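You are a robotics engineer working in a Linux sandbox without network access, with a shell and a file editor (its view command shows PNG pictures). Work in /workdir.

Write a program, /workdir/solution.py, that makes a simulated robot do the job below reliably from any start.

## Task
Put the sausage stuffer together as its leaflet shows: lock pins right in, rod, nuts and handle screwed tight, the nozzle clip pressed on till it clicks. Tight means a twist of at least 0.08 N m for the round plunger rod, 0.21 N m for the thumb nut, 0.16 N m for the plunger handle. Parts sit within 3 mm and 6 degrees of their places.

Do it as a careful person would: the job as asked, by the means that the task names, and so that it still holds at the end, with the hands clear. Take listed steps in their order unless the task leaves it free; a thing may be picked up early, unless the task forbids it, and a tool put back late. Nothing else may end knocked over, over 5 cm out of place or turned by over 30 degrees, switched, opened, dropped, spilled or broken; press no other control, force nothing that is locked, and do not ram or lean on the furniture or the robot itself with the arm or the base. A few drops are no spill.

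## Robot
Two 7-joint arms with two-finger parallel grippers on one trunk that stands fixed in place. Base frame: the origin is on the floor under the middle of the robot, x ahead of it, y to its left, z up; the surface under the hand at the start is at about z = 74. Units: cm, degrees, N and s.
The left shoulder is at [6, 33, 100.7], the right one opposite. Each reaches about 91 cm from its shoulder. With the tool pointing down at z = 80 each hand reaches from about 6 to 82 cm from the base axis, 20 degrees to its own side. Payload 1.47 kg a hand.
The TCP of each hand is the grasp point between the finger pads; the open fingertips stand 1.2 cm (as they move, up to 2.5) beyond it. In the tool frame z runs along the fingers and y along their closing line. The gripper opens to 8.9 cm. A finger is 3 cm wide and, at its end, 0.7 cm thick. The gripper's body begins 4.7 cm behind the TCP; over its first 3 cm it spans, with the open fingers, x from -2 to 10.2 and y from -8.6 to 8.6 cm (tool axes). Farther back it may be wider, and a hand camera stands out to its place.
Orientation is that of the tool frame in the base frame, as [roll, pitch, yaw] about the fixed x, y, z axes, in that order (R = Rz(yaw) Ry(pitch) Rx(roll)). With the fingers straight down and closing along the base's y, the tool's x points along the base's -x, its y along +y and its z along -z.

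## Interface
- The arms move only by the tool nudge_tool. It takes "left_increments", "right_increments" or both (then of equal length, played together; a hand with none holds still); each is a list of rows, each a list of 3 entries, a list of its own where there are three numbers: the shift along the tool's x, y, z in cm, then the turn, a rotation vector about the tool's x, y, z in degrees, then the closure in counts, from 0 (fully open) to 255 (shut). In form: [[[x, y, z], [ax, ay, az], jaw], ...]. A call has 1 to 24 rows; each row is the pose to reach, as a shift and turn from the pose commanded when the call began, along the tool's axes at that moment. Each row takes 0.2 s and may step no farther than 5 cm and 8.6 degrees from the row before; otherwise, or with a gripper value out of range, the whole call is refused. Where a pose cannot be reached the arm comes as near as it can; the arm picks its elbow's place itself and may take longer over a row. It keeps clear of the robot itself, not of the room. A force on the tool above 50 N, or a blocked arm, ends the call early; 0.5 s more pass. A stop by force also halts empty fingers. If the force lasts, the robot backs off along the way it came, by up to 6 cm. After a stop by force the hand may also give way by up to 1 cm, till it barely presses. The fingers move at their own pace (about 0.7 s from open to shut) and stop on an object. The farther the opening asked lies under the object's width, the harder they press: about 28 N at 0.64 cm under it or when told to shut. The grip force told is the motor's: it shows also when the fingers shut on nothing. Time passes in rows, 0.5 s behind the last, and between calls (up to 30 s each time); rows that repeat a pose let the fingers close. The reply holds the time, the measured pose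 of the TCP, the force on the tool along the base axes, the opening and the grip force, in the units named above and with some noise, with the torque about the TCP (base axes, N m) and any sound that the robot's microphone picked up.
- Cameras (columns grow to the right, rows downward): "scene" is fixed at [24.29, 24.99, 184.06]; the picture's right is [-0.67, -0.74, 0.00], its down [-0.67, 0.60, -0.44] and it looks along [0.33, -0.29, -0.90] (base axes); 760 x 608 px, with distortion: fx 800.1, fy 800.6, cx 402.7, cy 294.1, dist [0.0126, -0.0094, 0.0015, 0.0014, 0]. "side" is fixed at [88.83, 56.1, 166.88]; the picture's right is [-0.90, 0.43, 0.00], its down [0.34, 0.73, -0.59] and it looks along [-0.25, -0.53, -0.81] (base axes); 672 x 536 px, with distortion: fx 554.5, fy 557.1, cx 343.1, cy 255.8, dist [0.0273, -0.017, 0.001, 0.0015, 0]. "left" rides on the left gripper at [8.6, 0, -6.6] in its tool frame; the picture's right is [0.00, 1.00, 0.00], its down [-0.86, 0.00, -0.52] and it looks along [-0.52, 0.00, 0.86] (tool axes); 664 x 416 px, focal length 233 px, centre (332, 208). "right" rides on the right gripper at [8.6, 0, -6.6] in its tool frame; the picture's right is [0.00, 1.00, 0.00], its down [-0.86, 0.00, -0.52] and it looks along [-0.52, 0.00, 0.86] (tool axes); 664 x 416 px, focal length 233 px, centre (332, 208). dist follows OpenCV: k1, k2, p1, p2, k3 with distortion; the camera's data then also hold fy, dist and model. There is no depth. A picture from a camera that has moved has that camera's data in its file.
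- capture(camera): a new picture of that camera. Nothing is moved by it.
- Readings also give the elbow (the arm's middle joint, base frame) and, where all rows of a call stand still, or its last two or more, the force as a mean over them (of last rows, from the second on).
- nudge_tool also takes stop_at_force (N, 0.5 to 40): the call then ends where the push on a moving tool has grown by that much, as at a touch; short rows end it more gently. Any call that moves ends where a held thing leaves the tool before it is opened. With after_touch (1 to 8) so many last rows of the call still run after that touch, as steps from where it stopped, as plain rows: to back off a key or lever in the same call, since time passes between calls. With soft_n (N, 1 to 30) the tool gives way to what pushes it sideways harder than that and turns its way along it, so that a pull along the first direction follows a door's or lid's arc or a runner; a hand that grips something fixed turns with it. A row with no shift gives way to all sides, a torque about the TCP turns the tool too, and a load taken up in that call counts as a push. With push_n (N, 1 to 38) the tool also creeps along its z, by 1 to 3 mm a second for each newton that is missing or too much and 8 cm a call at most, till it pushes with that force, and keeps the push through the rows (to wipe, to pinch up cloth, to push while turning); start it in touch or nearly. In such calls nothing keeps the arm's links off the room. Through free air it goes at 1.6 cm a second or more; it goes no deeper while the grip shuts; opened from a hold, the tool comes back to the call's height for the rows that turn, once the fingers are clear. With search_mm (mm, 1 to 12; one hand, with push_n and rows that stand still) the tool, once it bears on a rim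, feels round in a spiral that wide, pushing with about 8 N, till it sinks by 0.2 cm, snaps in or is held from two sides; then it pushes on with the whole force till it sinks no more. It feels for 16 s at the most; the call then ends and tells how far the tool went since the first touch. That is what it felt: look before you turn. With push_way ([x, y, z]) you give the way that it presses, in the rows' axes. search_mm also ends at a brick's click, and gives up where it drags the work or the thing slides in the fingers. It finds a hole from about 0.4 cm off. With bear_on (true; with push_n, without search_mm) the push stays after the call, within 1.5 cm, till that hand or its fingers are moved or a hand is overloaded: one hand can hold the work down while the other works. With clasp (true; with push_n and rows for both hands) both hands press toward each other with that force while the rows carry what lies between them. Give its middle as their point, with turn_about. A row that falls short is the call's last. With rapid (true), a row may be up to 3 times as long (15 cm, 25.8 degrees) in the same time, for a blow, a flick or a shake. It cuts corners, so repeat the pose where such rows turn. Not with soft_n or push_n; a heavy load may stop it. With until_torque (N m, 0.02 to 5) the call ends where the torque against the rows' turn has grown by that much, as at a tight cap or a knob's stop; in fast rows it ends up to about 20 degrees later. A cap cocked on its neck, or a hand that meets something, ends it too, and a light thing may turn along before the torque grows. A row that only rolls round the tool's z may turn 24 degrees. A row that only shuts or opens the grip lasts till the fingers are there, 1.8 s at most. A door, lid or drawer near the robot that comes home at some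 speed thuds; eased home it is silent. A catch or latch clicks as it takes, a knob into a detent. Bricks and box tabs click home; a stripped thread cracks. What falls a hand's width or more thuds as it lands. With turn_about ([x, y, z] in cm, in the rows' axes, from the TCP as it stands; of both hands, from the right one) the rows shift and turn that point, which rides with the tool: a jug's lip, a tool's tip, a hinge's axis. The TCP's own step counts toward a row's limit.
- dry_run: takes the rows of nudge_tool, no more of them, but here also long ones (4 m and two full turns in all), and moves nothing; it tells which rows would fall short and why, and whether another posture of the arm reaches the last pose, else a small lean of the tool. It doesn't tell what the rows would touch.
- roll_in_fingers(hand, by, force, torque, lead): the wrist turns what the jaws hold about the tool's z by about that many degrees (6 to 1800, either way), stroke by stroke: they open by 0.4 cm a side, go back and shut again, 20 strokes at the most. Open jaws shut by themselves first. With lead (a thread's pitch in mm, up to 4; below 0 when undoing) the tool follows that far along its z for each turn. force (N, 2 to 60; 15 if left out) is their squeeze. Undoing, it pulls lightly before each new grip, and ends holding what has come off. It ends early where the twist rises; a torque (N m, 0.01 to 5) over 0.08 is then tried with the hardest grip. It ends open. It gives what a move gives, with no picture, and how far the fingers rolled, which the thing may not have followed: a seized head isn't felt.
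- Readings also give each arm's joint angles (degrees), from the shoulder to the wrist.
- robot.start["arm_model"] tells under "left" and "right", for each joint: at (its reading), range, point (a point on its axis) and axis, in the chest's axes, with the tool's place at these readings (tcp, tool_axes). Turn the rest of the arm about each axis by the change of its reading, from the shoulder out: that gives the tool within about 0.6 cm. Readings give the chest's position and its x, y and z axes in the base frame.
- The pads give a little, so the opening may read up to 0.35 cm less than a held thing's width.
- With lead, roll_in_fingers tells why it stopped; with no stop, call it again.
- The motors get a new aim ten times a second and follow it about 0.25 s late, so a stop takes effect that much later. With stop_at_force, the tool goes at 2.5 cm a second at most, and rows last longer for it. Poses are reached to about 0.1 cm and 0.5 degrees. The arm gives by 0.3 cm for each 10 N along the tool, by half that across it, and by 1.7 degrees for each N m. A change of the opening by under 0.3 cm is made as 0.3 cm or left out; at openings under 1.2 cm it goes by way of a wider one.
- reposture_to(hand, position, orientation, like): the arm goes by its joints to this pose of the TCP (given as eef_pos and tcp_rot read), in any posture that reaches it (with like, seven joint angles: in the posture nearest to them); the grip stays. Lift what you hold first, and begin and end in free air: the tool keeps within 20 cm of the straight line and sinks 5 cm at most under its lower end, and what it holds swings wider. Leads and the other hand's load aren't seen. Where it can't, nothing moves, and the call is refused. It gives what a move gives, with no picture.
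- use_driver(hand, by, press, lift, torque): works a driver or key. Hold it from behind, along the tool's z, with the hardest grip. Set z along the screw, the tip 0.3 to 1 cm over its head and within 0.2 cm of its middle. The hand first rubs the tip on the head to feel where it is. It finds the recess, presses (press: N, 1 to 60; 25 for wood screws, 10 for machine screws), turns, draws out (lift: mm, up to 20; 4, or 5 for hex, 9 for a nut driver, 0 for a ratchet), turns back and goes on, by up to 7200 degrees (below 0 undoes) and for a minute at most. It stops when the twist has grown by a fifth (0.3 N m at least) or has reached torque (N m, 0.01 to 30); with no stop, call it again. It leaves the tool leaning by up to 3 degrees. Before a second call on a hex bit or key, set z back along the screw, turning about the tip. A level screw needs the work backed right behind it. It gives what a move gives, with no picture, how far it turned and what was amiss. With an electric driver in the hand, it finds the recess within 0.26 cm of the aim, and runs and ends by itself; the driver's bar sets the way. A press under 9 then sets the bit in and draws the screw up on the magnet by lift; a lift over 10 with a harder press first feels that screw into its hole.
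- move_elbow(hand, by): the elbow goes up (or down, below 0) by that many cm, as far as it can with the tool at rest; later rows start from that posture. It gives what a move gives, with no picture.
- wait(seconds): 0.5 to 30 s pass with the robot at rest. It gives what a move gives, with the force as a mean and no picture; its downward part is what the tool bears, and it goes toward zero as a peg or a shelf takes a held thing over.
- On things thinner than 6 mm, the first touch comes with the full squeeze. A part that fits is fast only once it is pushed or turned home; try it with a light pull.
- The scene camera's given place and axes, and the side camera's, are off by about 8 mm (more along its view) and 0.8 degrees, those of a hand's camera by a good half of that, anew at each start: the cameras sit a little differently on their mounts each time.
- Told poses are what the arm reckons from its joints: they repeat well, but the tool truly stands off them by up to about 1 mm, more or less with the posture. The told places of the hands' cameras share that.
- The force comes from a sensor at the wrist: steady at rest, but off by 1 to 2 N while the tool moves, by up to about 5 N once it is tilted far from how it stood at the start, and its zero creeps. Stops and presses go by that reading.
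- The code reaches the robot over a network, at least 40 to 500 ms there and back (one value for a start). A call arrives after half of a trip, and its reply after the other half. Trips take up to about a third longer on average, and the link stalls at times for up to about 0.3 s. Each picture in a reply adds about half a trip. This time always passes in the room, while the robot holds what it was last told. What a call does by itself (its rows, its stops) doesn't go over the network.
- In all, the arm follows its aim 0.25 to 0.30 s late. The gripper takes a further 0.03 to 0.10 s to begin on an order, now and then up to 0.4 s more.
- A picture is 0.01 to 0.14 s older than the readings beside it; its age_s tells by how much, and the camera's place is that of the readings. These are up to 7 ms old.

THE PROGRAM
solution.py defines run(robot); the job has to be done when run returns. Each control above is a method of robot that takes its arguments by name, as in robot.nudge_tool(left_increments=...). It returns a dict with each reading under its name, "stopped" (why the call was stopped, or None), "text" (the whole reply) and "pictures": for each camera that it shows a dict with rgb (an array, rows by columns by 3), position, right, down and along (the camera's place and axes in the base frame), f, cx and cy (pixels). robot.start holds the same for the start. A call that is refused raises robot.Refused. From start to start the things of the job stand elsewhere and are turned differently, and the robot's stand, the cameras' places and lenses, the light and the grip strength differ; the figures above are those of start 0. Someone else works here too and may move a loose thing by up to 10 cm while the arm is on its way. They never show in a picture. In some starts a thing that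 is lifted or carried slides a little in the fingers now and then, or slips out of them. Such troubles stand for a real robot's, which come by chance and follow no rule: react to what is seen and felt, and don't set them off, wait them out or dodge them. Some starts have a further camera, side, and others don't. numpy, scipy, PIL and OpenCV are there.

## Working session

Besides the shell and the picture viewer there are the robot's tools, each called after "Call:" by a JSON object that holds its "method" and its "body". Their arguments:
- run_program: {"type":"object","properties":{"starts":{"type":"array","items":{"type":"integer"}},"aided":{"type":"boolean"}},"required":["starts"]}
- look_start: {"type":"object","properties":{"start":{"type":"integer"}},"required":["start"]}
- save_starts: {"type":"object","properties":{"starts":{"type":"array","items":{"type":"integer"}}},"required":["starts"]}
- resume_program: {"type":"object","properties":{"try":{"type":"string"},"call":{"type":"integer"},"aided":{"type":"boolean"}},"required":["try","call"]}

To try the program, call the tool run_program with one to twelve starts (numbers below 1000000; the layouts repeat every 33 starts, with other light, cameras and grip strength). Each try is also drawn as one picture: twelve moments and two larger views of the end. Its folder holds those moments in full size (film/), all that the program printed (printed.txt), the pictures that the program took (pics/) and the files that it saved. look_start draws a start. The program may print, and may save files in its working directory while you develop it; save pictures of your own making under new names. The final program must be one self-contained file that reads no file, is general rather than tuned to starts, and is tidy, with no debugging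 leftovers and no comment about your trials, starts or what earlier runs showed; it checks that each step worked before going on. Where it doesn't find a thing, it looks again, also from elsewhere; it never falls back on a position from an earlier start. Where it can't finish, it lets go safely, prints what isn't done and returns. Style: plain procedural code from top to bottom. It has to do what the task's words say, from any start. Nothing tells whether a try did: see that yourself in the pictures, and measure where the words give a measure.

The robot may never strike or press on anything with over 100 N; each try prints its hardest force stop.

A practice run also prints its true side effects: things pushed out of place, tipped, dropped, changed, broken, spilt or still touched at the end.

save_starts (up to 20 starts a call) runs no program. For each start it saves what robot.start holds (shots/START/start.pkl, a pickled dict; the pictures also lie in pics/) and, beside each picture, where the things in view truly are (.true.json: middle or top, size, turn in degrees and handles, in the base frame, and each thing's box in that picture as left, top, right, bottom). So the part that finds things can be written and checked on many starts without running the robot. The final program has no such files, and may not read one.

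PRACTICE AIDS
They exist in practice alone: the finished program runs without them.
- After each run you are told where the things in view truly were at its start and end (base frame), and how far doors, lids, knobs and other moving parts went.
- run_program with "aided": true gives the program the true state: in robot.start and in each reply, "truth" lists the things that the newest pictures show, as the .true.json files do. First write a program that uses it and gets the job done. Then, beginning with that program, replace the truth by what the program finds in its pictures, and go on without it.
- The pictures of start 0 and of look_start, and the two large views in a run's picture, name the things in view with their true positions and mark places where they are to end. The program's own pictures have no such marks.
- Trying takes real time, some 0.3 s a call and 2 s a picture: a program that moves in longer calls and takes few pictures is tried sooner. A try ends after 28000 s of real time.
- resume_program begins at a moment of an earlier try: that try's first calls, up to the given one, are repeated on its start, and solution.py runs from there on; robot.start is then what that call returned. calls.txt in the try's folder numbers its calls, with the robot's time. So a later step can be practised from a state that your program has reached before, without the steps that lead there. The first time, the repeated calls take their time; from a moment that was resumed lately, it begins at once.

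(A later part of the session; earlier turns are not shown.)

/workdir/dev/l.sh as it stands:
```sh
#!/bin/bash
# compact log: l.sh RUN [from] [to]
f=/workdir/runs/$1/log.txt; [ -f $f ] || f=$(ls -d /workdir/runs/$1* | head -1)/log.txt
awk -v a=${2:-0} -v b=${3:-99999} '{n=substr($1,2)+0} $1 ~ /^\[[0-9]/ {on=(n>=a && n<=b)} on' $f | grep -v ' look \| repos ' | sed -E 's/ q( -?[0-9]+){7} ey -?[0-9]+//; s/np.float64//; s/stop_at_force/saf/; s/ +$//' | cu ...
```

Call:
{"method": "run_program", "body": {"starts": [8,4,2,24,0,15,27,21], "aided": true}}

```text
start 8: the program ran to its end; ended at 1282 s after 718 calls; force stops 5, the hardest at 57 N; side effects: stuffer rod is still touched; stuffer handle is still touched; picture: runs/038_start8/film.png
truly, at the start (base frame, cm): stuffer base middle [64.7, -1.8, 77.7], turned -88.0 degrees; yellow gasket middle [46.8, -21.9, 75.5], turned -89.0 degrees; white piston middle [77.7, -36.5, 76.3], turned 137.0 degrees; blue seal middle [47.0, -33.4, 75.6], turned -89.0 degrees; steel barrel middle [72.5, -21.4, 79.0], turned -95.0 degrees; square post middle [73.2, 25.0, 84.3], turned -92.0 degrees; lock pin middle [51.5, 10.1, 74.8], turned -97.0 degrees; square post middle [72.9, 15.0, 84.3], turned -92.0 degrees; lock pin middle [50.0, 2.2, 74.8], turned -73.0 degrees; red crossbar middle [62.6, -26.7, 74.7], turned -93.0 degrees; white nozzle middle [54.0, 35.0, 76.8], turned -125.0 degrees; thumb nut middle [45.6, -4.8, 74.9], turned 36.0 degrees; thumb nut middle [49.8, -12.8, 74.9], turned -94.0 degrees; round plunger rod middle [73.0, 20.0, 81.1], turned -92.0 degrees; plunger handle middle [64.7, 18.5, 75.1], turned -76.0 degrees; nozzle clip middle [40.8, 20.2, 74.7], turned -23.0 degrees
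truly, at the end (base frame, cm): stuffer base middle [58.6, -1.1, 80.0], turned -90.0 degrees; yellow gasket middle [57.4, -1.0, 82.3], turned -145.0 degrees; white piston middle [55.5, -1.0, 85.7], turned 130.0 degrees; blue seal middle [55.9, -1.0, 85.0], turned -16.0 degrees; steel barrel middle [55.0, -1.1, 87.0], turned -9.0 degrees; square post middle [55.2, 7.1, 86.5], turned -91.0 degrees; lock pin middle [56.5, 7.1, 78.6], turned -119.0 degrees; square post middle [55.2, -9.3, 86.5], turned -92.0 degrees; lock pin middle [52.5, -9.4, 75.4], turned -59.0 degrees; red crossbar middle [51.7, -1.1, 93.3], turned 90.0 degrees; white nozzle middle [54.0, 35.0, 76.8], turned -125.0 degrees; thumb nut middle [50.9, 7.1, 94.7], turned -119.0 degrees; thumb nut middle [51.0, -9.3, 94.7], turned 64.0 degrees; round plunger rod middle [52.0, -1.1, 92.4], turned -116.0 degrees; plunger handle middle [49.0, -1.2, 98.4], turned -97.0 degrees; nozzle clip middle [40.8, 20.2, 74.7], turned -23.0 degrees
[99] Trouble: the piston is not where it was.
[312] Trouble: the post 1 did not go in.
[689] Trouble: the fingertips missed the handle.
[702] Trouble: the handle met something on its way.
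[705] Trouble: the right arm met something on its way.
[708] Trouble: the handle met something on its way.
[711] Trouble: the right arm met something on its way.
[713] Trouble: the handle has slid in the fingers.
[715] Trouble: the right arm met something on its way.
[716] Trouble: the right arm met something on its way.
[718] Not done: handle, nozzle, clip.

start 4: the program ran to its end; ended at 1565 s after 797 calls; force stops 0; side effects: none; picture: runs/038_start4/film.png
truly, at the start (base frame, cm): stuffer base middle [69.6, -3.6, 77.7], turned -83.0 degrees; yellow gasket middle [52.4, -22.2, 75.5], turned -85.0 degrees; white piston middle [69.3, -22.3, 76.3], turned 156.0 degrees; blue seal middle [53.3, -33.7, 75.6], turned -85.0 degrees; steel barrel middle [35.2, -10.5, 79.0], turned -4.0 degrees; square post middle [73.5, 25.5, 84.3], turned -90.0 degrees; lock pin middle [52.7, 5.1, 74.8], turned -103.0 degrees; square post middle [73.5, 15.5, 84.3], turned -90.0 degrees; lock pin middle [57.2, 0.9, 74.8], turned -89.0 degrees; red crossbar middle [68.2, -43.9, 74.7], turned 172.0 degrees; white nozzle middle [61.0, 25.3, 76.8], turned -90.0 degrees; thumb nut middle [57.4, -5.5, 74.9], turned 96.0 degrees; thumb nut middle [49.6, -1.7, 74.9], turned 73.0 degrees; round plunger rod middle [73.5, 20.5, 81.1], turned -90.0 degrees; plunger handle middle [63.3, 14.8, 75.1], turned 141.0 degrees; nozzle clip middle [43.9, 28.6, 74.7], turned -164.0 degrees
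truly, at the end (base frame, cm): stuffer base middle [60.9, -3.3, 77.7], turned -88.0 degrees; yellow gasket middle [61.0, -3.4, 80.3], turned -143.0 degrees; white piston middle [61.1, -3.2, 83.7], turned 118.0 degrees; blue seal middle [61.1, -3.2, 82.8], turned -178.0 degrees; steel barrel middle [61.0, -3.3, 85.6], turned -94.0 degrees; square post middle [60.6, 4.9, 85.1], turned -89.0 degrees; lock pin middle [59.8, 4.8, 77.6], turned -91.0 degrees; square post middle [61.3, -11.4, 85.1], turned -89.0 degrees; lock pin middle [60.4, -11.5, 77.6], turned -87.0 degrees; red crossbar middle [61.1, -3.3, 92.7], turned -87.0 degrees; white nozzle middle [61.0, 25.3, 76.8], turned -90.0 degrees; thumb nut middle [61.4, -11.4, 94.3], turned -165.0 degrees; thumb nut middle [60.7, 4.9, 94.3], turned -176.0 degrees; round plunger rod middle [61.1, -3.2, 91.2], turned 81.0 degrees; plunger handle middle [61.1, -3.2, 97.9], turned -23.0 degrees; nozzle clip middle [43.9, 28.6, 74.7], turned -164.0 degrees
[690] Trouble: the fingertips missed the handle.
[693] Trouble: no hand can turn the handle.
[746] Trouble: the fingers lost their hold on the handle.
[752] Trouble: the handle is not where it was.
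[775] Trouble: no hand can turn the handle.
[775] Trouble: no hand can turn the handle.
[795] Trouble: no hand can turn the handle.
[795] Trouble: no hand can turn the handle.
[797] Not done: handle, nozzle, clip.

start 2: the program ran to its end; ended at 1540 s after 844 calls; force stops 0; side effects: none; picture: runs/038_start2/film.png
truly, at the start (base frame, cm): stuffer base middle [70.1, 8.0, 77.7], turned -92.0 degrees; yellow gasket middle [52.6, -13.8, 75.5], turned -94.0 degrees; white piston middle [69.4, -31.0, 76.3], turned -83.0 degrees; blue seal middle [51.8, -25.2, 75.6], turned -94.0 degrees; steel barrel middle [69.4, -12.8, 79.0], turned 123.0 degrees; square post middle [73.5, 35.5, 84.3], turned -90.0 degrees; lock pin middle [55.1, 17.8, 74.8], turned -82.0 degrees; square post middle [73.5, 25.5, 84.3], turned -90.0 degrees; lock pin middle [57.8, 11.8, 74.8], turned -107.0 degrees; red crossbar middle [40.7, -15.3, 74.7], turned -107.0 degrees; white nozzle middle [50.0, 39.4, 76.8], turned -96.0 degrees; thumb nut middle [52.3, 4.6, 74.9], turned -163.0 degrees; thumb nut middle [46.2, 3.7, 74.9], turned -58.0 degrees; round plunger rod middle [73.5, 30.5, 81.1], turned -90.0 degrees; plunger handle middle [55.5, 28.9, 75.1], turned -2.0 degrees; nozzle clip middle [45.2, 29.6, 74.7], turned 112.0 degrees
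truly, at the end (base frame, cm): stuffer base middle [57.9, 5.4, 77.7], turned -87.0 degrees; yellow gasket middle [57.8, 5.4, 80.3], turned -137.0 degrees; white piston middle [58.0, 5.5, 83.7], turned 80.0 degrees; blue seal middle [57.9, 5.5, 82.8], turned 29.0 degrees; steel barrel middle [57.9, 5.4, 85.6], turned -147.0 degrees; square post middle [57.4, 13.5, 85.0], turned -90.0 degrees; lock pin middle [56.6, 13.5, 77.6], turned -90.0 degrees; square post middle [58.3, -2.8, 85.0], turned 90.0 degrees; lock pin middle [57.5, -2.8, 77.6], turned -88.0 degrees; red crossbar middle [57.9, 5.4, 92.7], turned 93.0 degrees; white nozzle middle [50.0, 39.4, 76.8], turned -96.0 degrees; thumb nut middle [57.4, 13.5, 94.3], turned 8.0 degrees; thumb nut middle [58.3, -2.8, 94.3], turned -8.0 degrees; round plunger rod middle [58.0, 5.5, 91.2], turned -33.0 degrees; plunger handle middle [58.0, 5.5, 97.9], turned -8.0 degrees; nozzle clip middle [45.2, 29.6, 74.7], turned 112.0 degrees
[291] Trouble: the post 1 did not go in.
[301] Trouble: the post 1 did not go in.
[690] Trouble: the fingertips missed the handle.
[696] Trouble: the handle has moved.
[749] Trouble: the fingers lost their hold on the handle.
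[754] Trouble: the handle is not where it was.
[779] Trouble: the handle has moved.
[782] Trouble: the handle is not where it was.
[835] Trouble: the fingers lost their hold on the handle.
[840] Trouble: the handle is not where it was.
[844] Not done: handle, nozzle, clip.

start 24: the program ran to its end; ended at 1615 s after 850 calls; force stops 0; side effects: none; picture: runs/038_start24/film.png
truly, at the start (base frame, cm): stuffer base middle [68.1, 5.3, 77.7], turned -91.0 degrees; yellow gasket middle [51.3, -17.1, 75.5], turned -126.0 degrees; white piston middle [78.3, -32.4, 76.3], turned -130.0 degrees; blue seal middle [44.7, -26.5, 75.6], turned -126.0 degrees; steel barrel middle [71.3, -17.6, 79.0], turned -57.0 degrees; square post middle [72.6, 34.0, 84.3], turned -85.0 degrees; lock pin middle [53.6, 9.6, 74.8], turned -111.0 degrees; square post middle [73.4, 24.0, 84.3], turned -85.0 degrees; lock pin middle [53.3, -5.4, 74.8], turned -99.0 degrees; red crossbar middle [61.9, -24.6, 74.7], turned 90.0 degrees; white nozzle middle [58.2, 38.5, 76.8], turned -103.0 degrees; thumb nut middle [41.0, 8.1, 74.9], turned 9.0 degrees; thumb nut middle [48.1, 2.5, 74.9], turned -35.0 degrees; round plunger rod middle [73.0, 29.0, 81.1], turned -85.0 degrees; plunger handle middle [62.3, 26.0, 75.1], turned 71.0 degrees; nozzle clip middle [54.4, 17.6, 74.7], turned -124.0 degrees
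truly, at the end (base frame, cm): stuffer base middle [61.9, 2.6, 77.7], turned -93.0 degrees; yellow gasket middle [61.9, 2.5, 80.3], turned -144.0 degrees; white piston middle [62.0, 2.6, 83.7], turned 75.0 degrees; blue seal middle [61.9, 2.7, 82.8], turned 127.0 degrees; steel barrel middle [61.9, 2.6, 85.6], turned -47.0 degrees; square post middle [62.3, 10.8, 85.0], turned -95.0 degrees; lock pin middle [61.5, 10.8, 77.6], turned -94.0 degrees; square post middle [61.5, -5.6, 85.0], turned -96.0 degrees; lock pin middle [60.6, -5.5, 77.6], turned -94.0 degrees; red crossbar middle [61.9, 2.5, 92.7], turned 88.0 degrees; white nozzle middle [58.2, 38.5, 76.8], turned -103.0 degrees; thumb nut middle [62.3, 10.8, 94.3], turned -4.0 degrees; thumb nut middle [61.5, -5.6, 94.3], turned -9.0 degrees; round plunger rod middle [62.0, 2.6, 91.2], turned 24.0 degrees; plunger handle middle [62.0, 2.6, 97.9], turned -143.0 degrees; nozzle clip middle [48.0, 18.2, 74.7], turned 2.0 degrees
[575] Trouble: the right arm cannot reach where it should go.
[576] Trouble: the right arm cannot reach where it should go.
[596] Trouble: the right arm cannot reach where it should go.
[659] Trouble: the handle did not go on to its thread.
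[787] Trouble: the fingers lost their hold on the handle.
[792] Trouble: the handle is not where it was.
[843] Trouble: the fingertips missed the handle.
[848] Trouble: the handle has moved.
[850] Not done: handle, nozzle, clip.

start 0: the program ran to its end; ended at 1663 s after 892 calls; force stops 0; side effects: none; picture: runs/038_start0/film.png
truly, at the start (base frame, cm): stuffer base middle [73.5, 1.7, 77.7], turned -81.0 degrees; yellow gasket middle [58.2, -20.8, 75.5], turned -91.0 degrees; white piston middle [83.3, -35.8, 76.3], turned 152.0 degrees; blue seal middle [58.0, -32.3, 75.6], turned -91.0 degrees; steel barrel middle [72.4, -18.0, 79.0], turned -99.0 degrees; square post middle [73.9, 29.5, 84.3], turned -99.0 degrees; lock pin middle [58.4, 16.3, 74.8], turned -97.0 degrees; square post middle [72.4, 19.6, 84.3], turned -99.0 degrees; lock pin middle [54.8, 7.5, 74.8], turned -111.0 degrees; red crossbar middle [45.2, -16.4, 74.7], turned -64.0 degrees; white nozzle middle [72.5, 37.5, 76.8], turned -99.0 degrees; thumb nut middle [43.9, 7.3, 74.9], turned -24.0 degrees; thumb nut middle [56.5, -2.5, 74.9], turned 45.0 degrees; round plunger rod middle [73.1, 24.5, 81.1], turned -99.0 degrees; plunger handle middle [65.2, 28.0, 75.1], turned 88.0 degrees; nozzle clip middle [55.1, 28.6, 74.7], turned -105.0 degrees
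truly, at the end (base frame, cm): stuffer base middle [59.9, 0.3, 77.7], turned -89.0 degrees; yellow gasket middle [59.9, 0.3, 80.3], turned 30.0 degrees; white piston middle [60.0, 0.1, 83.7], turned 13.0 degrees; blue seal middle [59.9, 0.1, 82.8], turned 134.0 degrees; steel barrel middle [59.9, 0.2, 85.6], turned -84.0 degrees; square post middle [59.7, 8.4, 85.0], turned 90.0 degrees; lock pin middle [58.9, 8.4, 77.6], turned -92.0 degrees; square post middle [60.0, -7.9, 85.0], turned 89.0 degrees; lock pin middle [59.1, -7.9, 77.6], turned -90.0 degrees; red crossbar middle [59.9, 0.2, 92.7], turned -88.0 degrees; white nozzle middle [72.5, 37.5, 76.8], turned -99.0 degrees; thumb nut middle [59.7, 8.4, 94.3], turned -18.0 degrees; thumb nut middle [60.0, -7.9, 94.3], turned 140.0 degrees; round plunger rod middle [60.0, 0.1, 91.2], turned -122.0 degrees; plunger handle middle [60.0, 0.1, 97.9], turned -80.0 degrees; nozzle clip middle [55.1, 28.6, 74.7], turned -105.0 degrees
[55] Trouble: the fingers did not close on the nut 2 as they should.
[60] Trouble: the nut 2 is not where it was.
[624] Trouble: the handle did not go on to its thread.
[660] Trouble: the handle did not go on to its thread.
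[793] Trouble: the fingertips missed the handle.
[798] Trouble: the handle is not where it was.
[838] Trouble: the fingertips missed the handle.
[843] Trouble: the handle is not where it was.
[883] Trouble: the fingertips missed the handle.
[888] Trouble: the handle is not where it was.
[892] Not done: handle, nozzle, clip.

start 15: the program ran to its end; ended at 1720 s after 879 calls; force stops 0; side effects: stuffer handle is still touched; picture: runs/038_start15/film.png
truly, at the start (base frame, cm): stuffer base middle [68.2, 9.5, 77.7], turned -96.0 degrees; yellow gasket middle [43.6, -11.1, 75.5], turned -74.0 degrees; white piston middle [89.9, -20.7, 76.3], turned 140.0 degrees; blue seal middle [46.8, -22.2, 75.6], turned -74.0 degrees; steel barrel middle [71.8, -14.4, 79.0], turned -92.0 degrees; square post middle [73.5, 35.5, 84.3], turned -90.0 degrees; lock pin middle [50.7, 16.3, 74.8], turned -97.0 degrees; square post middle [73.5, 25.5, 84.3], turned -90.0 degrees; lock pin middle [56.2, 20.6, 74.8], turned -83.0 degrees; red crossbar middle [63.0, -13.8, 74.7], turned -85.0 degrees; white nozzle middle [52.0, 43.0, 76.8], turned -77.0 degrees; thumb nut middle [53.8, 5.7, 74.9], turned -38.0 degrees; thumb nut middle [56.9, -5.4, 74.9], turned 77.0 degrees; round plunger rod middle [73.5, 30.5, 81.1], turned -90.0 degrees; plunger handle middle [58.8, 34.1, 75.1], turned 7.0 degrees; nozzle clip middle [47.9, 22.0, 74.7], turned 164.0 degrees
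truly, at the end (base frame, cm): stuffer base middle [47.7, 10.0, 79.4], turned -169.0 degrees; yellow gasket middle [48.1, 10.1, 82.0], turned 117.0 degrees; white piston middle [49.5, 10.6, 91.6], turned 165.0 degrees; blue seal middle [49.2, 10.6, 90.8], turned 155.0 degrees; steel barrel middle [48.7, 10.4, 87.6], turned -91.0 degrees; square post middle [57.0, 11.9, 85.2], turned 9.0 degrees; lock pin middle [39.7, 9.4, 80.9], turned -169.0 degrees; square post middle [41.2, 8.8, 88.3], turned -170.0 degrees; lock pin middle [55.4, 13.3, 77.7], turned 179.0 degrees; red crossbar middle [50.6, 10.8, 94.2], turned 12.0 degrees; white nozzle middle [52.0, 43.0, 76.8], turned -77.0 degrees; thumb nut middle [58.8, 12.4, 94.2], turned -107.0 degrees; thumb nut middle [42.9, 9.3, 97.4], turned 35.0 degrees; round plunger rod middle [52.2, 11.2, 98.5], turned -15.0 degrees; plunger handle middle [54.7, 11.8, 104.8], turned -8.0 degrees; nozzle clip middle [47.9, 22.0, 74.7], turned 164.0 degrees
[42] Trouble: the crossbar slipped out of the fingers.
[193] Trouble: the rod is not where it was.
[224] Trouble: the rod slipped out of the fingers.
[799] Trouble: the fingertips missed the handle.
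[805] Trouble: the handle is not where it was.
[856] Trouble: the fingertips missed the handle.
[869] Trouble: the handle met something on its way.
[871] Trouble: the left arm met something on its way.
[873] Trouble: the base is not where it was.
[874] Trouble: the left arm met something on its way.
[877] Trouble: the left arm met something on its way.
[879] Not done: handle, nozzle, clip.

start 27: the program ran to its end; ended at 645 s after 348 calls; force stops 0; side effects: none; picture: runs/038_start27/film.png
truly, at the start (base frame, cm): stuffer base middle [66.4, 9.0, 77.7], turned -98.0 degrees; yellow gasket middle [55.1, -14.0, 75.5], turned -88.0 degrees; white piston middle [92.9, -21.2, 76.3], turned 151.0 degrees; blue seal middle [55.6, -25.5, 75.6], turned -88.0 degrees; steel barrel middle [73.1, -11.1, 79.0], turned -97.0 degrees; square post middle [73.3, 37.8, 84.3], turned -89.0 degrees; lock pin middle [51.8, 14.0, 74.8], turned -85.0 degrees; square post middle [73.5, 27.8, 84.3], turned -89.0 degrees; lock pin middle [51.8, 6.1, 74.8], turned -102.0 degrees; red crossbar middle [64.1, -14.5, 74.7], turned -84.0 degrees; white nozzle middle [66.0, 46.5, 76.8], turned -79.0 degrees; thumb nut middle [45.6, 8.7, 74.9], turned 49.0 degrees; thumb nut middle [42.5, -10.8, 74.9], turned 164.0 degrees; round plunger rod middle [73.4, 32.8, 81.1], turned -89.0 degrees; plunger handle middle [55.3, 31.4, 75.1], turned 76.0 degrees; nozzle clip middle [47.9, 20.8, 74.7], turned -148.0 degrees
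truly, at the end (base frame, cm): stuffer base middle [56.6, 6.1, 77.7], turned -96.0 degrees; yellow gasket middle [56.6, 6.2, 80.3], turned -133.0 degrees; white piston middle [56.6, 6.2, 83.7], turned -174.0 degrees; blue seal middle [56.6, 6.2, 82.8], turned 44.0 degrees; steel barrel middle [56.6, 6.2, 85.6], turned 2.0 degrees; square post middle [57.4, 14.3, 85.0], turned 84.0 degrees; lock pin middle [56.6, 14.3, 77.6], turned -99.0 degrees; square post middle [55.8, -2.0, 85.0], turned -96.0 degrees; lock pin middle [48.1, 6.0, 74.8], turned -153.0 degrees; red crossbar middle [47.1, -0.5, 75.7], turned -99.0 degrees; white nozzle middle [66.0, 46.5, 76.8], turned -79.0 degrees; thumb nut middle [45.3, 9.0, 74.9], turned 46.0 degrees; thumb nut middle [42.5, -10.8, 74.9], turned 164.0 degrees; round plunger rod middle [56.6, 6.2, 91.2], turned 72.0 degrees; plunger handle middle [55.3, 31.4, 75.1], turned 76.0 degrees; nozzle clip middle [45.2, 24.0, 74.7], turned 106.0 degrees
[44] Trouble: the crossbar slipped out of the fingers.
[105] Trouble: there is nowhere to put the pin 2 down.
[105] Trouble: there is nowhere to put the pin 2 down.
[348]    ~~~~~^^^^^^
  File "solution.py", line 1763, in fetch
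    pick_up(name)
    ~~~~~~~^^^^^^
  File "solution.py", line 1734, in pick_up
    grip = plan_pickup(name)
  File "solution.py", line 1724, in plan_pickup
    grip = choose_grip(name, lambda hand, grip: seating(hand, name, grip)[0], without=without)
  File "solution.py", line 2329, in choose_grip
    t = _time.process_time(); g = _choose_grip(name, *a, **k)
                                  ~~~~~~~~~~~~^^^^^^^^^^^^^^^
  File "solution.py", line 1161, in choose_grip
    for hand, grip in itertools.product(hands, grips_of(name, places[name])):
                                                              ~~~~~~^^^^^^
KeyError: 'pin 2'

start 21: the program ran to its end; ended at 495 s after 268 calls; force stops 0; side effects: none; picture: runs/038_start21/film.png
truly, at the start (base frame, cm): stuffer base middle [68.0, 9.1, 77.7], turned -112.0 degrees; yellow gasket middle [50.0, -10.4, 75.5], turned -93.0 degrees; white piston middle [62.8, -33.6, 76.3], turned 168.0 degrees; blue seal middle [49.4, -21.8, 75.6], turned -93.0 degrees; steel barrel middle [72.9, -10.2, 79.0], turned -93.0 degrees; square post middle [72.0, 39.3, 84.3], turned -87.0 degrees; lock pin middle [48.8, 14.6, 74.8], turned -110.0 degrees; square post middle [72.5, 29.3, 84.3], turned -87.0 degrees; lock pin middle [52.6, 2.0, 74.8], turned -115.0 degrees; red crossbar middle [63.5, -16.5, 74.7], turned -90.0 degrees; white nozzle middle [47.3, 37.9, 76.8], turned -95.0 degrees; thumb nut middle [42.6, 16.8, 74.9], turned 7.0 degrees; thumb nut middle [37.5, -10.3, 74.9], turned 76.0 degrees; round plunger rod middle [72.3, 34.3, 81.1], turned -87.0 degrees; plunger handle middle [65.3, 32.8, 75.6], turned -90.0 degrees; nozzle clip middle [51.3, 26.1, 74.7], turned -97.0 degrees
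truly, at the end (base frame, cm): stuffer base middle [56.8, 8.8, 77.7], turned -93.0 degrees; yellow gasket middle [56.8, 8.8, 80.3], turned -156.0 degrees; white piston middle [56.8, 8.7, 83.7], turned -92.0 degrees; blue seal middle [56.8, 8.7, 82.8], turned -128.0 degrees; steel barrel middle [56.8, 8.7, 85.6], turned 143.0 degrees; square post middle [57.2, 17.0, 85.0], turned 87.0 degrees; lock pin middle [48.4, 16.5, 74.8], turned 51.0 degrees; square post middle [56.4, 0.7, 85.0], turned -93.0 degrees; lock pin middle [48.9, 3.3, 74.8], turned 177.0 degrees; red crossbar middle [63.5, -16.5, 74.7], turned -90.0 degrees; white nozzle middle [47.3, 37.9, 76.8], turned -95.0 degrees; thumb nut middle [42.6, 16.8, 74.9], turned 7.0 degrees; thumb nut middle [37.5, -10.3, 74.9], turned 76.0 degrees; round plunger rod middle [56.8, 8.7, 91.2], turned 85.0 degrees; plunger handle middle [65.3, 32.8, 75.6], turned -90.0 degrees; nozzle clip middle [51.3, 26.1, 74.7], turned -97.0 degrees
[42] Trouble: there is nowhere to put the pin 1 down.
[50] Trouble: there is nowhere to put the pin 2 down.
[50] Trouble: there is nowhere to put the pin 2 down.
[268]    ~~~~~^^^^^^
  File "solution.py", line 1763, in fetch
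    pick_up(name)
    ~~~~~~~^^^^^^
  File "solution.py", line 1734, in pick_up
    grip = plan_pickup(name)
  File "solution.py", line 1724, in plan_pickup
    grip = choose_grip(name, lambda hand, grip: seating(hand, name, grip)[0], without=without)
  File "solution.py", line 2329, in choose_grip
    t = _time.process_time(); g = _choose_grip(name, *a, **k)
                                  ~~~~~~~~~~~~^^^^^^^^^^^^^^^
  File "solution.py", line 1161, in choose_grip
    for hand, grip in itertools.product(hands, grips_of(name, places[name])):
                                                              ~~~~~~^^^^^^
KeyError: 'pin 1'
```

```bash
cd /workdir; grep -h "END" runs/038*/log.txt | tr '\n' ';'; sed -n '2~12p' tmp/mon.txt | head -9; W=150 dev/l.sh 038_start4 632 700 | grep -v "grip \|1r j" | cut -c1-150 | sed 's/{.until_torque.: 0.065}/ut/' | tail -42
```

```text
[892 1663s] END real 2689 cpu 287;[879 1720s] END real 2745 cpu 275;[844 1540s] END real 2507 cpu 301;[268 494s] END real 1060 cpu 183;[850 1615s] END real 2609 cpu 299;[348 645s] END real 1239 cpu 222;[797 1565s] END real 2491 cpu 303;[718 1282s] END real 2398 cpu 304;03:27:43 325 3659 0.82 20 
03:35:45 2293 1691 8.12 20 15 276 15 276 15 276 15 276 15 276 15 276 15 276 14 276 
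03:43:46 1240 2744 2.65 20 15 99 15 166 15 165 15 162 15 165 15 148 15 165 15 149 
03:51:46 1113 2871 0.54 20 15 166 15 165 15 165 15 162 15 165 15 174 
03:59:47 1116 2868 0.41 20 15 166 15 165 15 165 15 162 15 165 15 174 
04:07:47 1081 2903 0.15 20 15 166 15 172 15 165 15 148 15 165 15 167 
04:15:47 340 3644 0.02 20 15 
[632 1228s] nudge r 8r j255 ut 60.87 -3.37 100.51 | -179.8 -0.1 -88.6 F 0.5 -0.5 5.3 T -0.02 0.24 0.05 w 2.2 28.0
[634 1231s] nudge r 3r j154  60.86 -3.38 102.89 | -179.9 -0.1 -88.7 F 0.0 0.1 0.0 T 0.01 0.02 0.01 w 3.48 0.1
[635 1234s] nudge r 8r j154  60.88 -3.38 102.87 | 179.8 0.0 91.6 F 0.2 -0.6 -0.2 T 0.12 0.05 0.01 w 3.48 0.1
[636 1235s] nudge r 4r j154 {'saf': 8} 60.82 -3.40 100.52 | 179.9 -0.1 91.3 F 0.4 -0.3 0.0 T 0.08 0.08 0.01 w 3.48 0.1
[639 1240s] nudge r 8r j255 ut 60.87 -3.34 100.50 | -179.8 -0.1 -88.4 F 0.8 -0.9 5.3 T -0.02 0.12 0.04 w 2.2 27.9
[641 1243s] nudge r 3r j154  60.86 -3.31 102.84 | -179.9 -0.1 -88.4 F 0.3 -0.4 -0.2 T 0.09 0.07 0.01 w 3.48 0.1
[642 1245s] nudge r 8r j154  60.82 -3.31 102.89 | 179.9 0.0 91.5 F -0.1 -0.5 0.0 T 0.11 0.02 0.00 w 3.48 0.1
[643 1247s] nudge r 4r j154 {'saf': 8} 60.84 -3.36 100.50 | 179.9 0.0 91.3 F 0.2 -0.1 0.3 T 0.04 0.04 0.01 w 3.48 0.0
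[646 1252s] nudge r 8r j255 ut 60.88 -3.35 100.45 | -179.8 0.0 -88.4 F -0.2 -0.4 5.1 T 0.01 0.15 0.03 w 2.2 27.8
[648 1255s] nudge r 3r j154  60.86 -3.36 102.76 | -179.8 0.0 -88.6 F 0.2 -0.3 0.0 T 0.07 0.05 0.01 w 3.48 0.1
[649 1257s] nudge r 8r j154  60.88 -3.38 102.81 | 180.0 -0.1 91.8 F 0.0 -0.3 0.0 T 0.07 0.02 0.01 w 3.48 0.1
[650 1259s] nudge r 4r j154 {'saf': 8} 60.83 -3.33 100.35 | -179.9 -0.1 91.5 F 0.6 -0.2 -0.2 T 0.05 0.11 0.01 w 3.48 0.0
[653 1263s] nudge r 8r j255 ut 60.92 -3.38 100.38 | -179.9 -0.1 -88.2 F -0.4 -1.9 4.7 T -0.07 0.07 0.03 w 2.2 27.8
[655 1266s] nudge r 3r j154  60.82 -3.33 102.73 | -179.8 -0.1 -88.2 F 0.4 -0.2 -0.2 T 0.05 0.08 0.00 w 3.48 0.0
[656 1268s] nudge r 8r j154  60.80 -3.32 102.76 | 179.9 -0.1 91.6 F 0.3 -0.1 -0.3 T 0.06 0.07 0.01 w 3.48 0.0
[657 1270s] nudge r 4r j154 {'saf': 8} 60.84 -3.36 100.35 | 179.8 -0.1 91.4 F 0.4 0.0 -0.1 T 0.04 0.08 0.01 w 3.48 0.0
[660 1275s] nudge r 8r j255 ut 60.86 -3.35 100.32 | -180.0 -0.1 -88.5 F 0.2 -1.3 5.1 T 0.02 0.21 0.04 w 2.2 27.5
[662 1278s] nudge r 3r j154  60.85 -3.38 102.71 | 179.9 -0.1 -88.6 F 0.5 -0.3 0.0 T 0.08 0.09 0.00 w 3.48 0.0
[663 1280s] nudge r 8r j154  60.83 -3.32 102.69 | 179.8 0.0 91.6 F 0.2 -0.2 0.1 T 0.06 0.06 0.01 w 3.48 0.0
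[664 1282s] nudge r 4r j154 {'saf': 8} 60.86 -3.35 100.28 | 179.8 0.0 91.3 F 0.4 -0.4 0.0 T 0.08 0.07 0.01 w 3.48 0.0
[667 1286s] nudge r 8r j255 ut 60.86 -3.39 100.27 | 180.0 -0.1 -88.3 F -0.3 -1.2 5.2 T 0.01 0.20 0.04 w 2.2 27.9
[669 1289s] nudge r 3r j154  60.86 -3.41 102.62 | 180.0 -0.1 -88.6 F 0.4 -0.4 0.0 T 0.08 0.08 0.00 w 3.48 0.0
[670 1292s] nudge r 8r j154  60.81 -3.31 102.65 | 179.8 -0.2 91.6 F 0.4 -0.4 -0.4 T 0.08 0.09 0.01 w 3.48 0.1
[671 1294s] nudge r 4r j154 {'saf': 8} 60.88 -3.36 100.30 | 179.8 -0.2 91.4 F 0.4 -0.3 0.0 T 0.07 0.08 0.01 w 3.48 0.1
[674 1298s] nudge r 8r j255 ut 60.90 -3.40 100.25 | 180.0 -0.2 -88.0 F 1.1 -0.5 0.0 T 0.11 0.12 -0.02 w 2.2 28.1  STOP row 8 (rig
[676 1301s] nudge r 3r j154  60.85 -3.40 102.53 | 180.0 -0.2 -87.9 F 0.2 -0.3 0.0 T 0.08 0.06 0.00 w 3.48 0.1
[677 1304s] nudge r 12r j154  60.86 -3.41 102.60 | 179.9 0.0 -177.8 F 0.5 -0.4 -0.1 T 0.08 0.11 0.01 w 3.48 0.1
[679 1308s] nudge r 7r j83 {'saf': 4} 60.82 -3.38 101.59 | 179.9 0.0 -177.9 F 0.1 -0.1 0.8 T 0.02 0.08 0.00 w 6.0 0.4  STOP row 7 (right hand): force 
[680 1310s] nudge r 2r j83  60.81 -3.36 101.51 | -179.9 0.2 -178.1 F 0.1 -1.4 14.5 T -0.24 0.28 0.04 w 6.16 1.9
[681 1311s] nudge r 2r j83  60.85 -3.35 101.60 | -179.9 0.8 -178.1 F -2.5 -2.0 22.0 T -0.23 0.34 0.03 w 5.88 7.3
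[682 1312s] nudge r 2r j83  60.86 -3.32 101.58 | -179.8 0.8 -178.2 F -3.1 -2.7 24.6 T -0.33 0.37 0.03 w 5.92 7.8
[683 1314s] nudge r 7r j83  60.93 -3.46 101.29 | 179.8 0.5 149.7 F -1.8 -4.1 20.2 T -0.14 0.37 0.03 w 6.64 8.7
[684 1317s] nudge r 7r j83  60.96 -3.52 101.57 | 179.3 0.1 117.3 F 0.6 0.3 1.1 T 0.03 0.06 0.00 w 5.64 0.1  STOP row 7 (right hand): the held thing le
[685 1319s] nudge r 7r j83  61.01 -3.64 101.60 | 179.6 -0.0 85.0 F -0.1 -2.5 4.4 T 0.00 0.25 0.09 w 6.08 0.8
[686 1321s] nudge r 7r j83  60.98 -3.54 101.37 | 179.8 -0.4 52.3 F 0.4 -0.3 -0.4 T 0.08 0.07 0.01 w 6.04 0.0
[687 1322s] nudge r 2r j83  60.87 -3.37 102.36 | 179.9 0.3 52.4 F 0.3 -0.3 0.2 T 0.08 0.07 0.01 w 6.04 0.0
[690 1326s] nudge r 7r j83 {'saf': 4} 60.83 -3.35 101.12 | 179.9 0.3 52.4 F 0.3 -0.4 0.1 T 0.09 0.07 0.01 w 6.04 0.0
[690 1326s] PRINT Trouble: the fingertips missed the handle.
[690 1326s] RECOVER (False,) held ['handle'] lost []
[692 1330s] nudge r 7r j47  60.81 -3.34 106.04 | 179.9 0.3 52.4 F 0.4 -0.3 -0.1 T 0.07 0.09 0.00 w 7.24 0.0
[693 1332s] PRINT Trouble: no hand can turn the handle.
[693 1332s] RECOVER (True,) held [] lost []
```

```bash
cd /workdir; for r in 038_start8 038_start2 038_start24 038_start0 038_start15; do echo $r; n=$(grep -m1 "fingertips missed\|lost their hold" runs/$r/log.txt | sed 's/^\[\([0-9]*\).*/\1/'); awk -v a=$((n-17)) -v b=$((n-3)) '{k=substr($1,2)+0} k>=a && k<=b && /nudge/ && (/j83/ && !/1r/ || /until/)' runs/$r/log.txt | sed -E 's/^\[([0-9]+) [0-9]+s\] nudge . ([0-9]+r j[0-9]+) (\{[^}]*\})? ?[-0-9.]+ [-0-9.]+ ([0-9.]+) \| [-0-9.]+ [-0-9.]+ ([-0-9.]+) F [-0-9.]+ [-0-9.]+ ([-0-9.]+) T [-0-9.]+ [-0-9.]+ ([-0-9.]+) w ([0-9.]+) ([0-9.]+) q[-0-9 ]+ey [-0-9]+ */\1 z\4 y\5 F\6 T\7 w\8 \9 /; s/STOP row [0-9]+ \([a-z]+ hand\): (.{22}).*/STOP \1/' | tr '\n'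 ';'; echo; done; grep -l "handle" runs/0[23]*/log.txt | tr '\n' ' '
```

```text
038_start8
673 z100.18 y-86.9 F0.9 T0.00 w2.21 28.2 STOP the torque grew by the;678 z101.65 y-177.0 F1.0 T0.00 w6.01 0.3 STOP force as was asked; th;679 z101.69 y-177.1 F17.8 T0.08 w5.67 7.5 ;680 z101.65 y-177.0 F1.1 T0.02 w6.09 0.2 STOP the held thing left th;681 z101.58 y-177.1 F14.1 T0.02 w6.19 4.6 ;682 z101.63 y150.6 F15.5 T0.17 w5.84 4.5 ;683 z101.71 y140.1 F0.8 T0.01 w5.71 0.0 STOP the held thing left th;684 z101.66 y107.5 F0.3 T0.01 w6.05 0.2 ;685 z101.71 y75.2 F0.2 T0.01 w6.01 0.1 ;686 z102.57 y75.1 F0.6 T0.01 w6.01 0.1 ;
038_start2
674 z100.38 y-85.5 F0.8 T0.00 w2.21 28.6 STOP the torque grew by the;679 z101.67 y-175.5 F0.8 T-0.01 w6.01 0.0 STOP force as was asked; th;680 z101.69 y-175.7 F15.3 T-0.09 w5.71 0.1 ;681 z101.67 y-175.7 F21.1 T0.00 w5.8 6.4 ;682 z101.66 y-175.7 F23.3 T0.03 w5.84 7.3 ;683 z101.55 y152.2 F22.8 T0.25 w5.8 8.7 ;684 z101.66 y142.5 F3.7 T0.00 w5.67 0.2 STOP the held thing left th;685 z101.66 y109.8 F4.8 T0.08 w6.05 0.4 ;686 z101.40 y77.6 F0.1 T-0.01 w6.01 0.1 ;
038_start24
774 z101.70 y92.3 F-0.6 T0.00 w5.99 0.3 STOP force as was asked; th;775 z101.83 y92.2 F14.4 T0.03 w5.24 5.8 ;776 z101.76 y92.3 F0.9 T0.00 w5.6 0.7 STOP the held thing left th;777 z101.75 y92.2 F14.5 T-0.02 w5.68 3.6 ;778 z101.67 y84.3 F1.9 T-0.02 w6.05 0.7 STOP the held thing left th;779 z101.67 y60.4 F1.3 T0.02 w6.05 0.2 ;780 z101.67 y36.7 F1.6 T0.04 w6.05 0.5 ;781 z101.64 y12.6 F1.0 T0.03 w6.05 0.4 ;782 z102.48 y12.6 F-1.3 T-0.01 w5.99 0.0 ;783 z102.60 y-77.5 F-1.3 T-0.01 w5.99 0.0 ;
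038_start0
781 z100.12 y-89.6 F4.8 T0.00 w2.2 27.7 ;788 z100.09 y-88.8 F0.4 T-0.05 w2.2 27.8 STOP the torque grew by the;
038_start15
783 z100.36 y-88.3 F0.7 T0.00 w2.2 28.4 STOP the torque grew by the;788 z101.63 y-178.5 F0.8 T0.01 w6.01 0.2 STOP force as was asked; th;789 z101.69 y-178.7 F18.1 T0.07 w5.63 6.8 ;790 z101.66 y-178.8 F20.8 T0.04 w5.81 6.0 ;791 z101.64 y-178.9 F22.7 T0.03 w5.83 6.7 ;792 z101.61 y149.6 F21.8 T0.32 w5.83 6.8 ;793 z101.61 y128.7 F2.8 T0.00 w6.01 0.9 STOP the held thing left th;794 z101.63 y96.0 F2.8 T0.05 w5.96 0.9 ;795 z101.62 y63.3 F0.8 T0.00 w5.96 0.0 ;
runs/027_start8/log.txt runs/028_start8/log.txt runs/029_start8/log.txt runs/037_start2/log.txt runs/037_start24/log.txt runs/037_start4/log.txt runs/037_start8/log.txt runs/038_start0/log.txt runs/038_start15/log.txt runs/038_start2/log.txt runs/038_start21/log.txt runs/038_start24/log.txt runs/038_start27/log.txt runs/038_start4/log.txt runs/038_start8/log.txt 
```

```bash
cd /workdir; for r in 028_start8 029_start8; do echo $r; grep -n "CHECKPOINT\|##" runs/$r/log.txt | cut -c1-90| tr '\n' ';'; echo; grep "nudge" runs/$r/log.txt | grep "w [2-8]\.[0-9]* [0-9.]* q" | sed -E 's/^\[([0-9]+) [0-9]+s\] nudge . ([0-9]+r j[0-9]+) (\{[^}]*\})? ?[-0-9.]+ [-0-9.]+ ([0-9.]+) \| [-0-9.]+ [-0-9.]+ ([-0-9.]+) F [-0-9.]+ [-0-9.]+ ([-0-9.]+) T [-0-9.]+ [-0-9.]+ ([-0-9.]+) w ([0-9.]+) ([0-9.]+) q[-0-9 ]+ey [-0-9]+ */\1 z\4 y\5 F\6 T\7 w\8 \9 /; s/STOP row [0-9]+ \([a-z]+ hand\): (.{12}).*/STOP \1/' | awk '{f=substr($4,2)+0} f>7' | cut -c1-70 | tr '\n' ';'; echo; done
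```

```text
028_start8
57:[469 700s] CHECKPOINT handle_down;63:[474 711s] CHECKPOINT handle_top;
426 z100.22 y-89.9 F8.8 T0.04 w2.21 27.9 ;433 z99.48 y-89.6 F8.7 T0.03 w2.21 28.2 ;440 z98.73 y-89.6 F9.4 T0.02 w2.21 27.8 ;447 z98.03 y-89.3 F10.0 T0.03 w2.16 27.5 ;454 z97.34 y-89.7 F9.3 T0.04 w2.16 28.2 ;461 z96.62 y-89.6 F9.8 T0.04 w2.16 27.8 ;475 z94.93 y-124.8 F19.5 T0.01 w6.01 0.2 ;476 z94.95 y-134.0 F19.6 T3.25 w6.59 17.8 ;478 z94.95 y-147.0 F19.6 T4.11 w6.93 27.8 ;480 z94.93 y-161.8 F21.7 T3.98 w7.16 27.7 ;482 z94.91 y-161.8 F27.5 T3.99 w7.16 28.4 ;483 z94.91 y-175.7 F27.2 T4.68 w7.33 28.0 ;485 z94.91 y169.2 F27.9 T4.62 w7.43 27.9 ;487 z94.91 y152.0 F27.3 T3.50 w7.52 28.1 ;489 z94.89 y152.0 F35.6 T3.51 w7.52 27.7 ;490 z94.90 y137.1 F35.6 T3.54 w7.69 27.7 ;492 z94.87 y122.1 F36.7 T3.67 w7.69 27.5 ;494 z94.90 y107.4 F35.8 T3.79 w7.73 27.8 ;
029_start8
13:[396 603s] CHECKPOINT handle_in;140:[505 748s] CHECKPOINT handle_done;
482 z101.57 y-179.5 F11.2 T0.05 w6.11 3.7 ;483 z101.65 y-179.6 F17.2 T0.03 w5.8 5.2 ;484 z101.64 y-179.6 F20.3 T0.03 w5.84 6.1 ;485 z101.62 y148.8 F20.4 T0.23 w5.84 6.9 ;486 z101.61 y116.3 F20.6 T0.34 w5.84 6.4 ;487 z101.61 y83.7 F19.1 T0.25 w5.8 5.6 ;488 z101.63 y51.1 F18.9 T0.21 w5.8 5.0 ;493 z101.62 y50.7 F10.0 T0.01 w6.09 2.4 ;494 z101.64 y50.9 F17.1 T-0.01 w5.75 3.9 ;495 z101.62 y50.9 F21.0 T-0.03 w5.84 5.7 ;496 z101.65 y39.0 F20.9 T0.26 w5.84 6.2 ;497 z101.64 y26.2 F20.2 T0.27 w5.84 6.7 ;498 z101.63 y13.6 F20.8 T0.26 w5.84 7.0 ;499 z101.63 y0.9 F20.2 T0.29 w5.84 6.2 ;
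```

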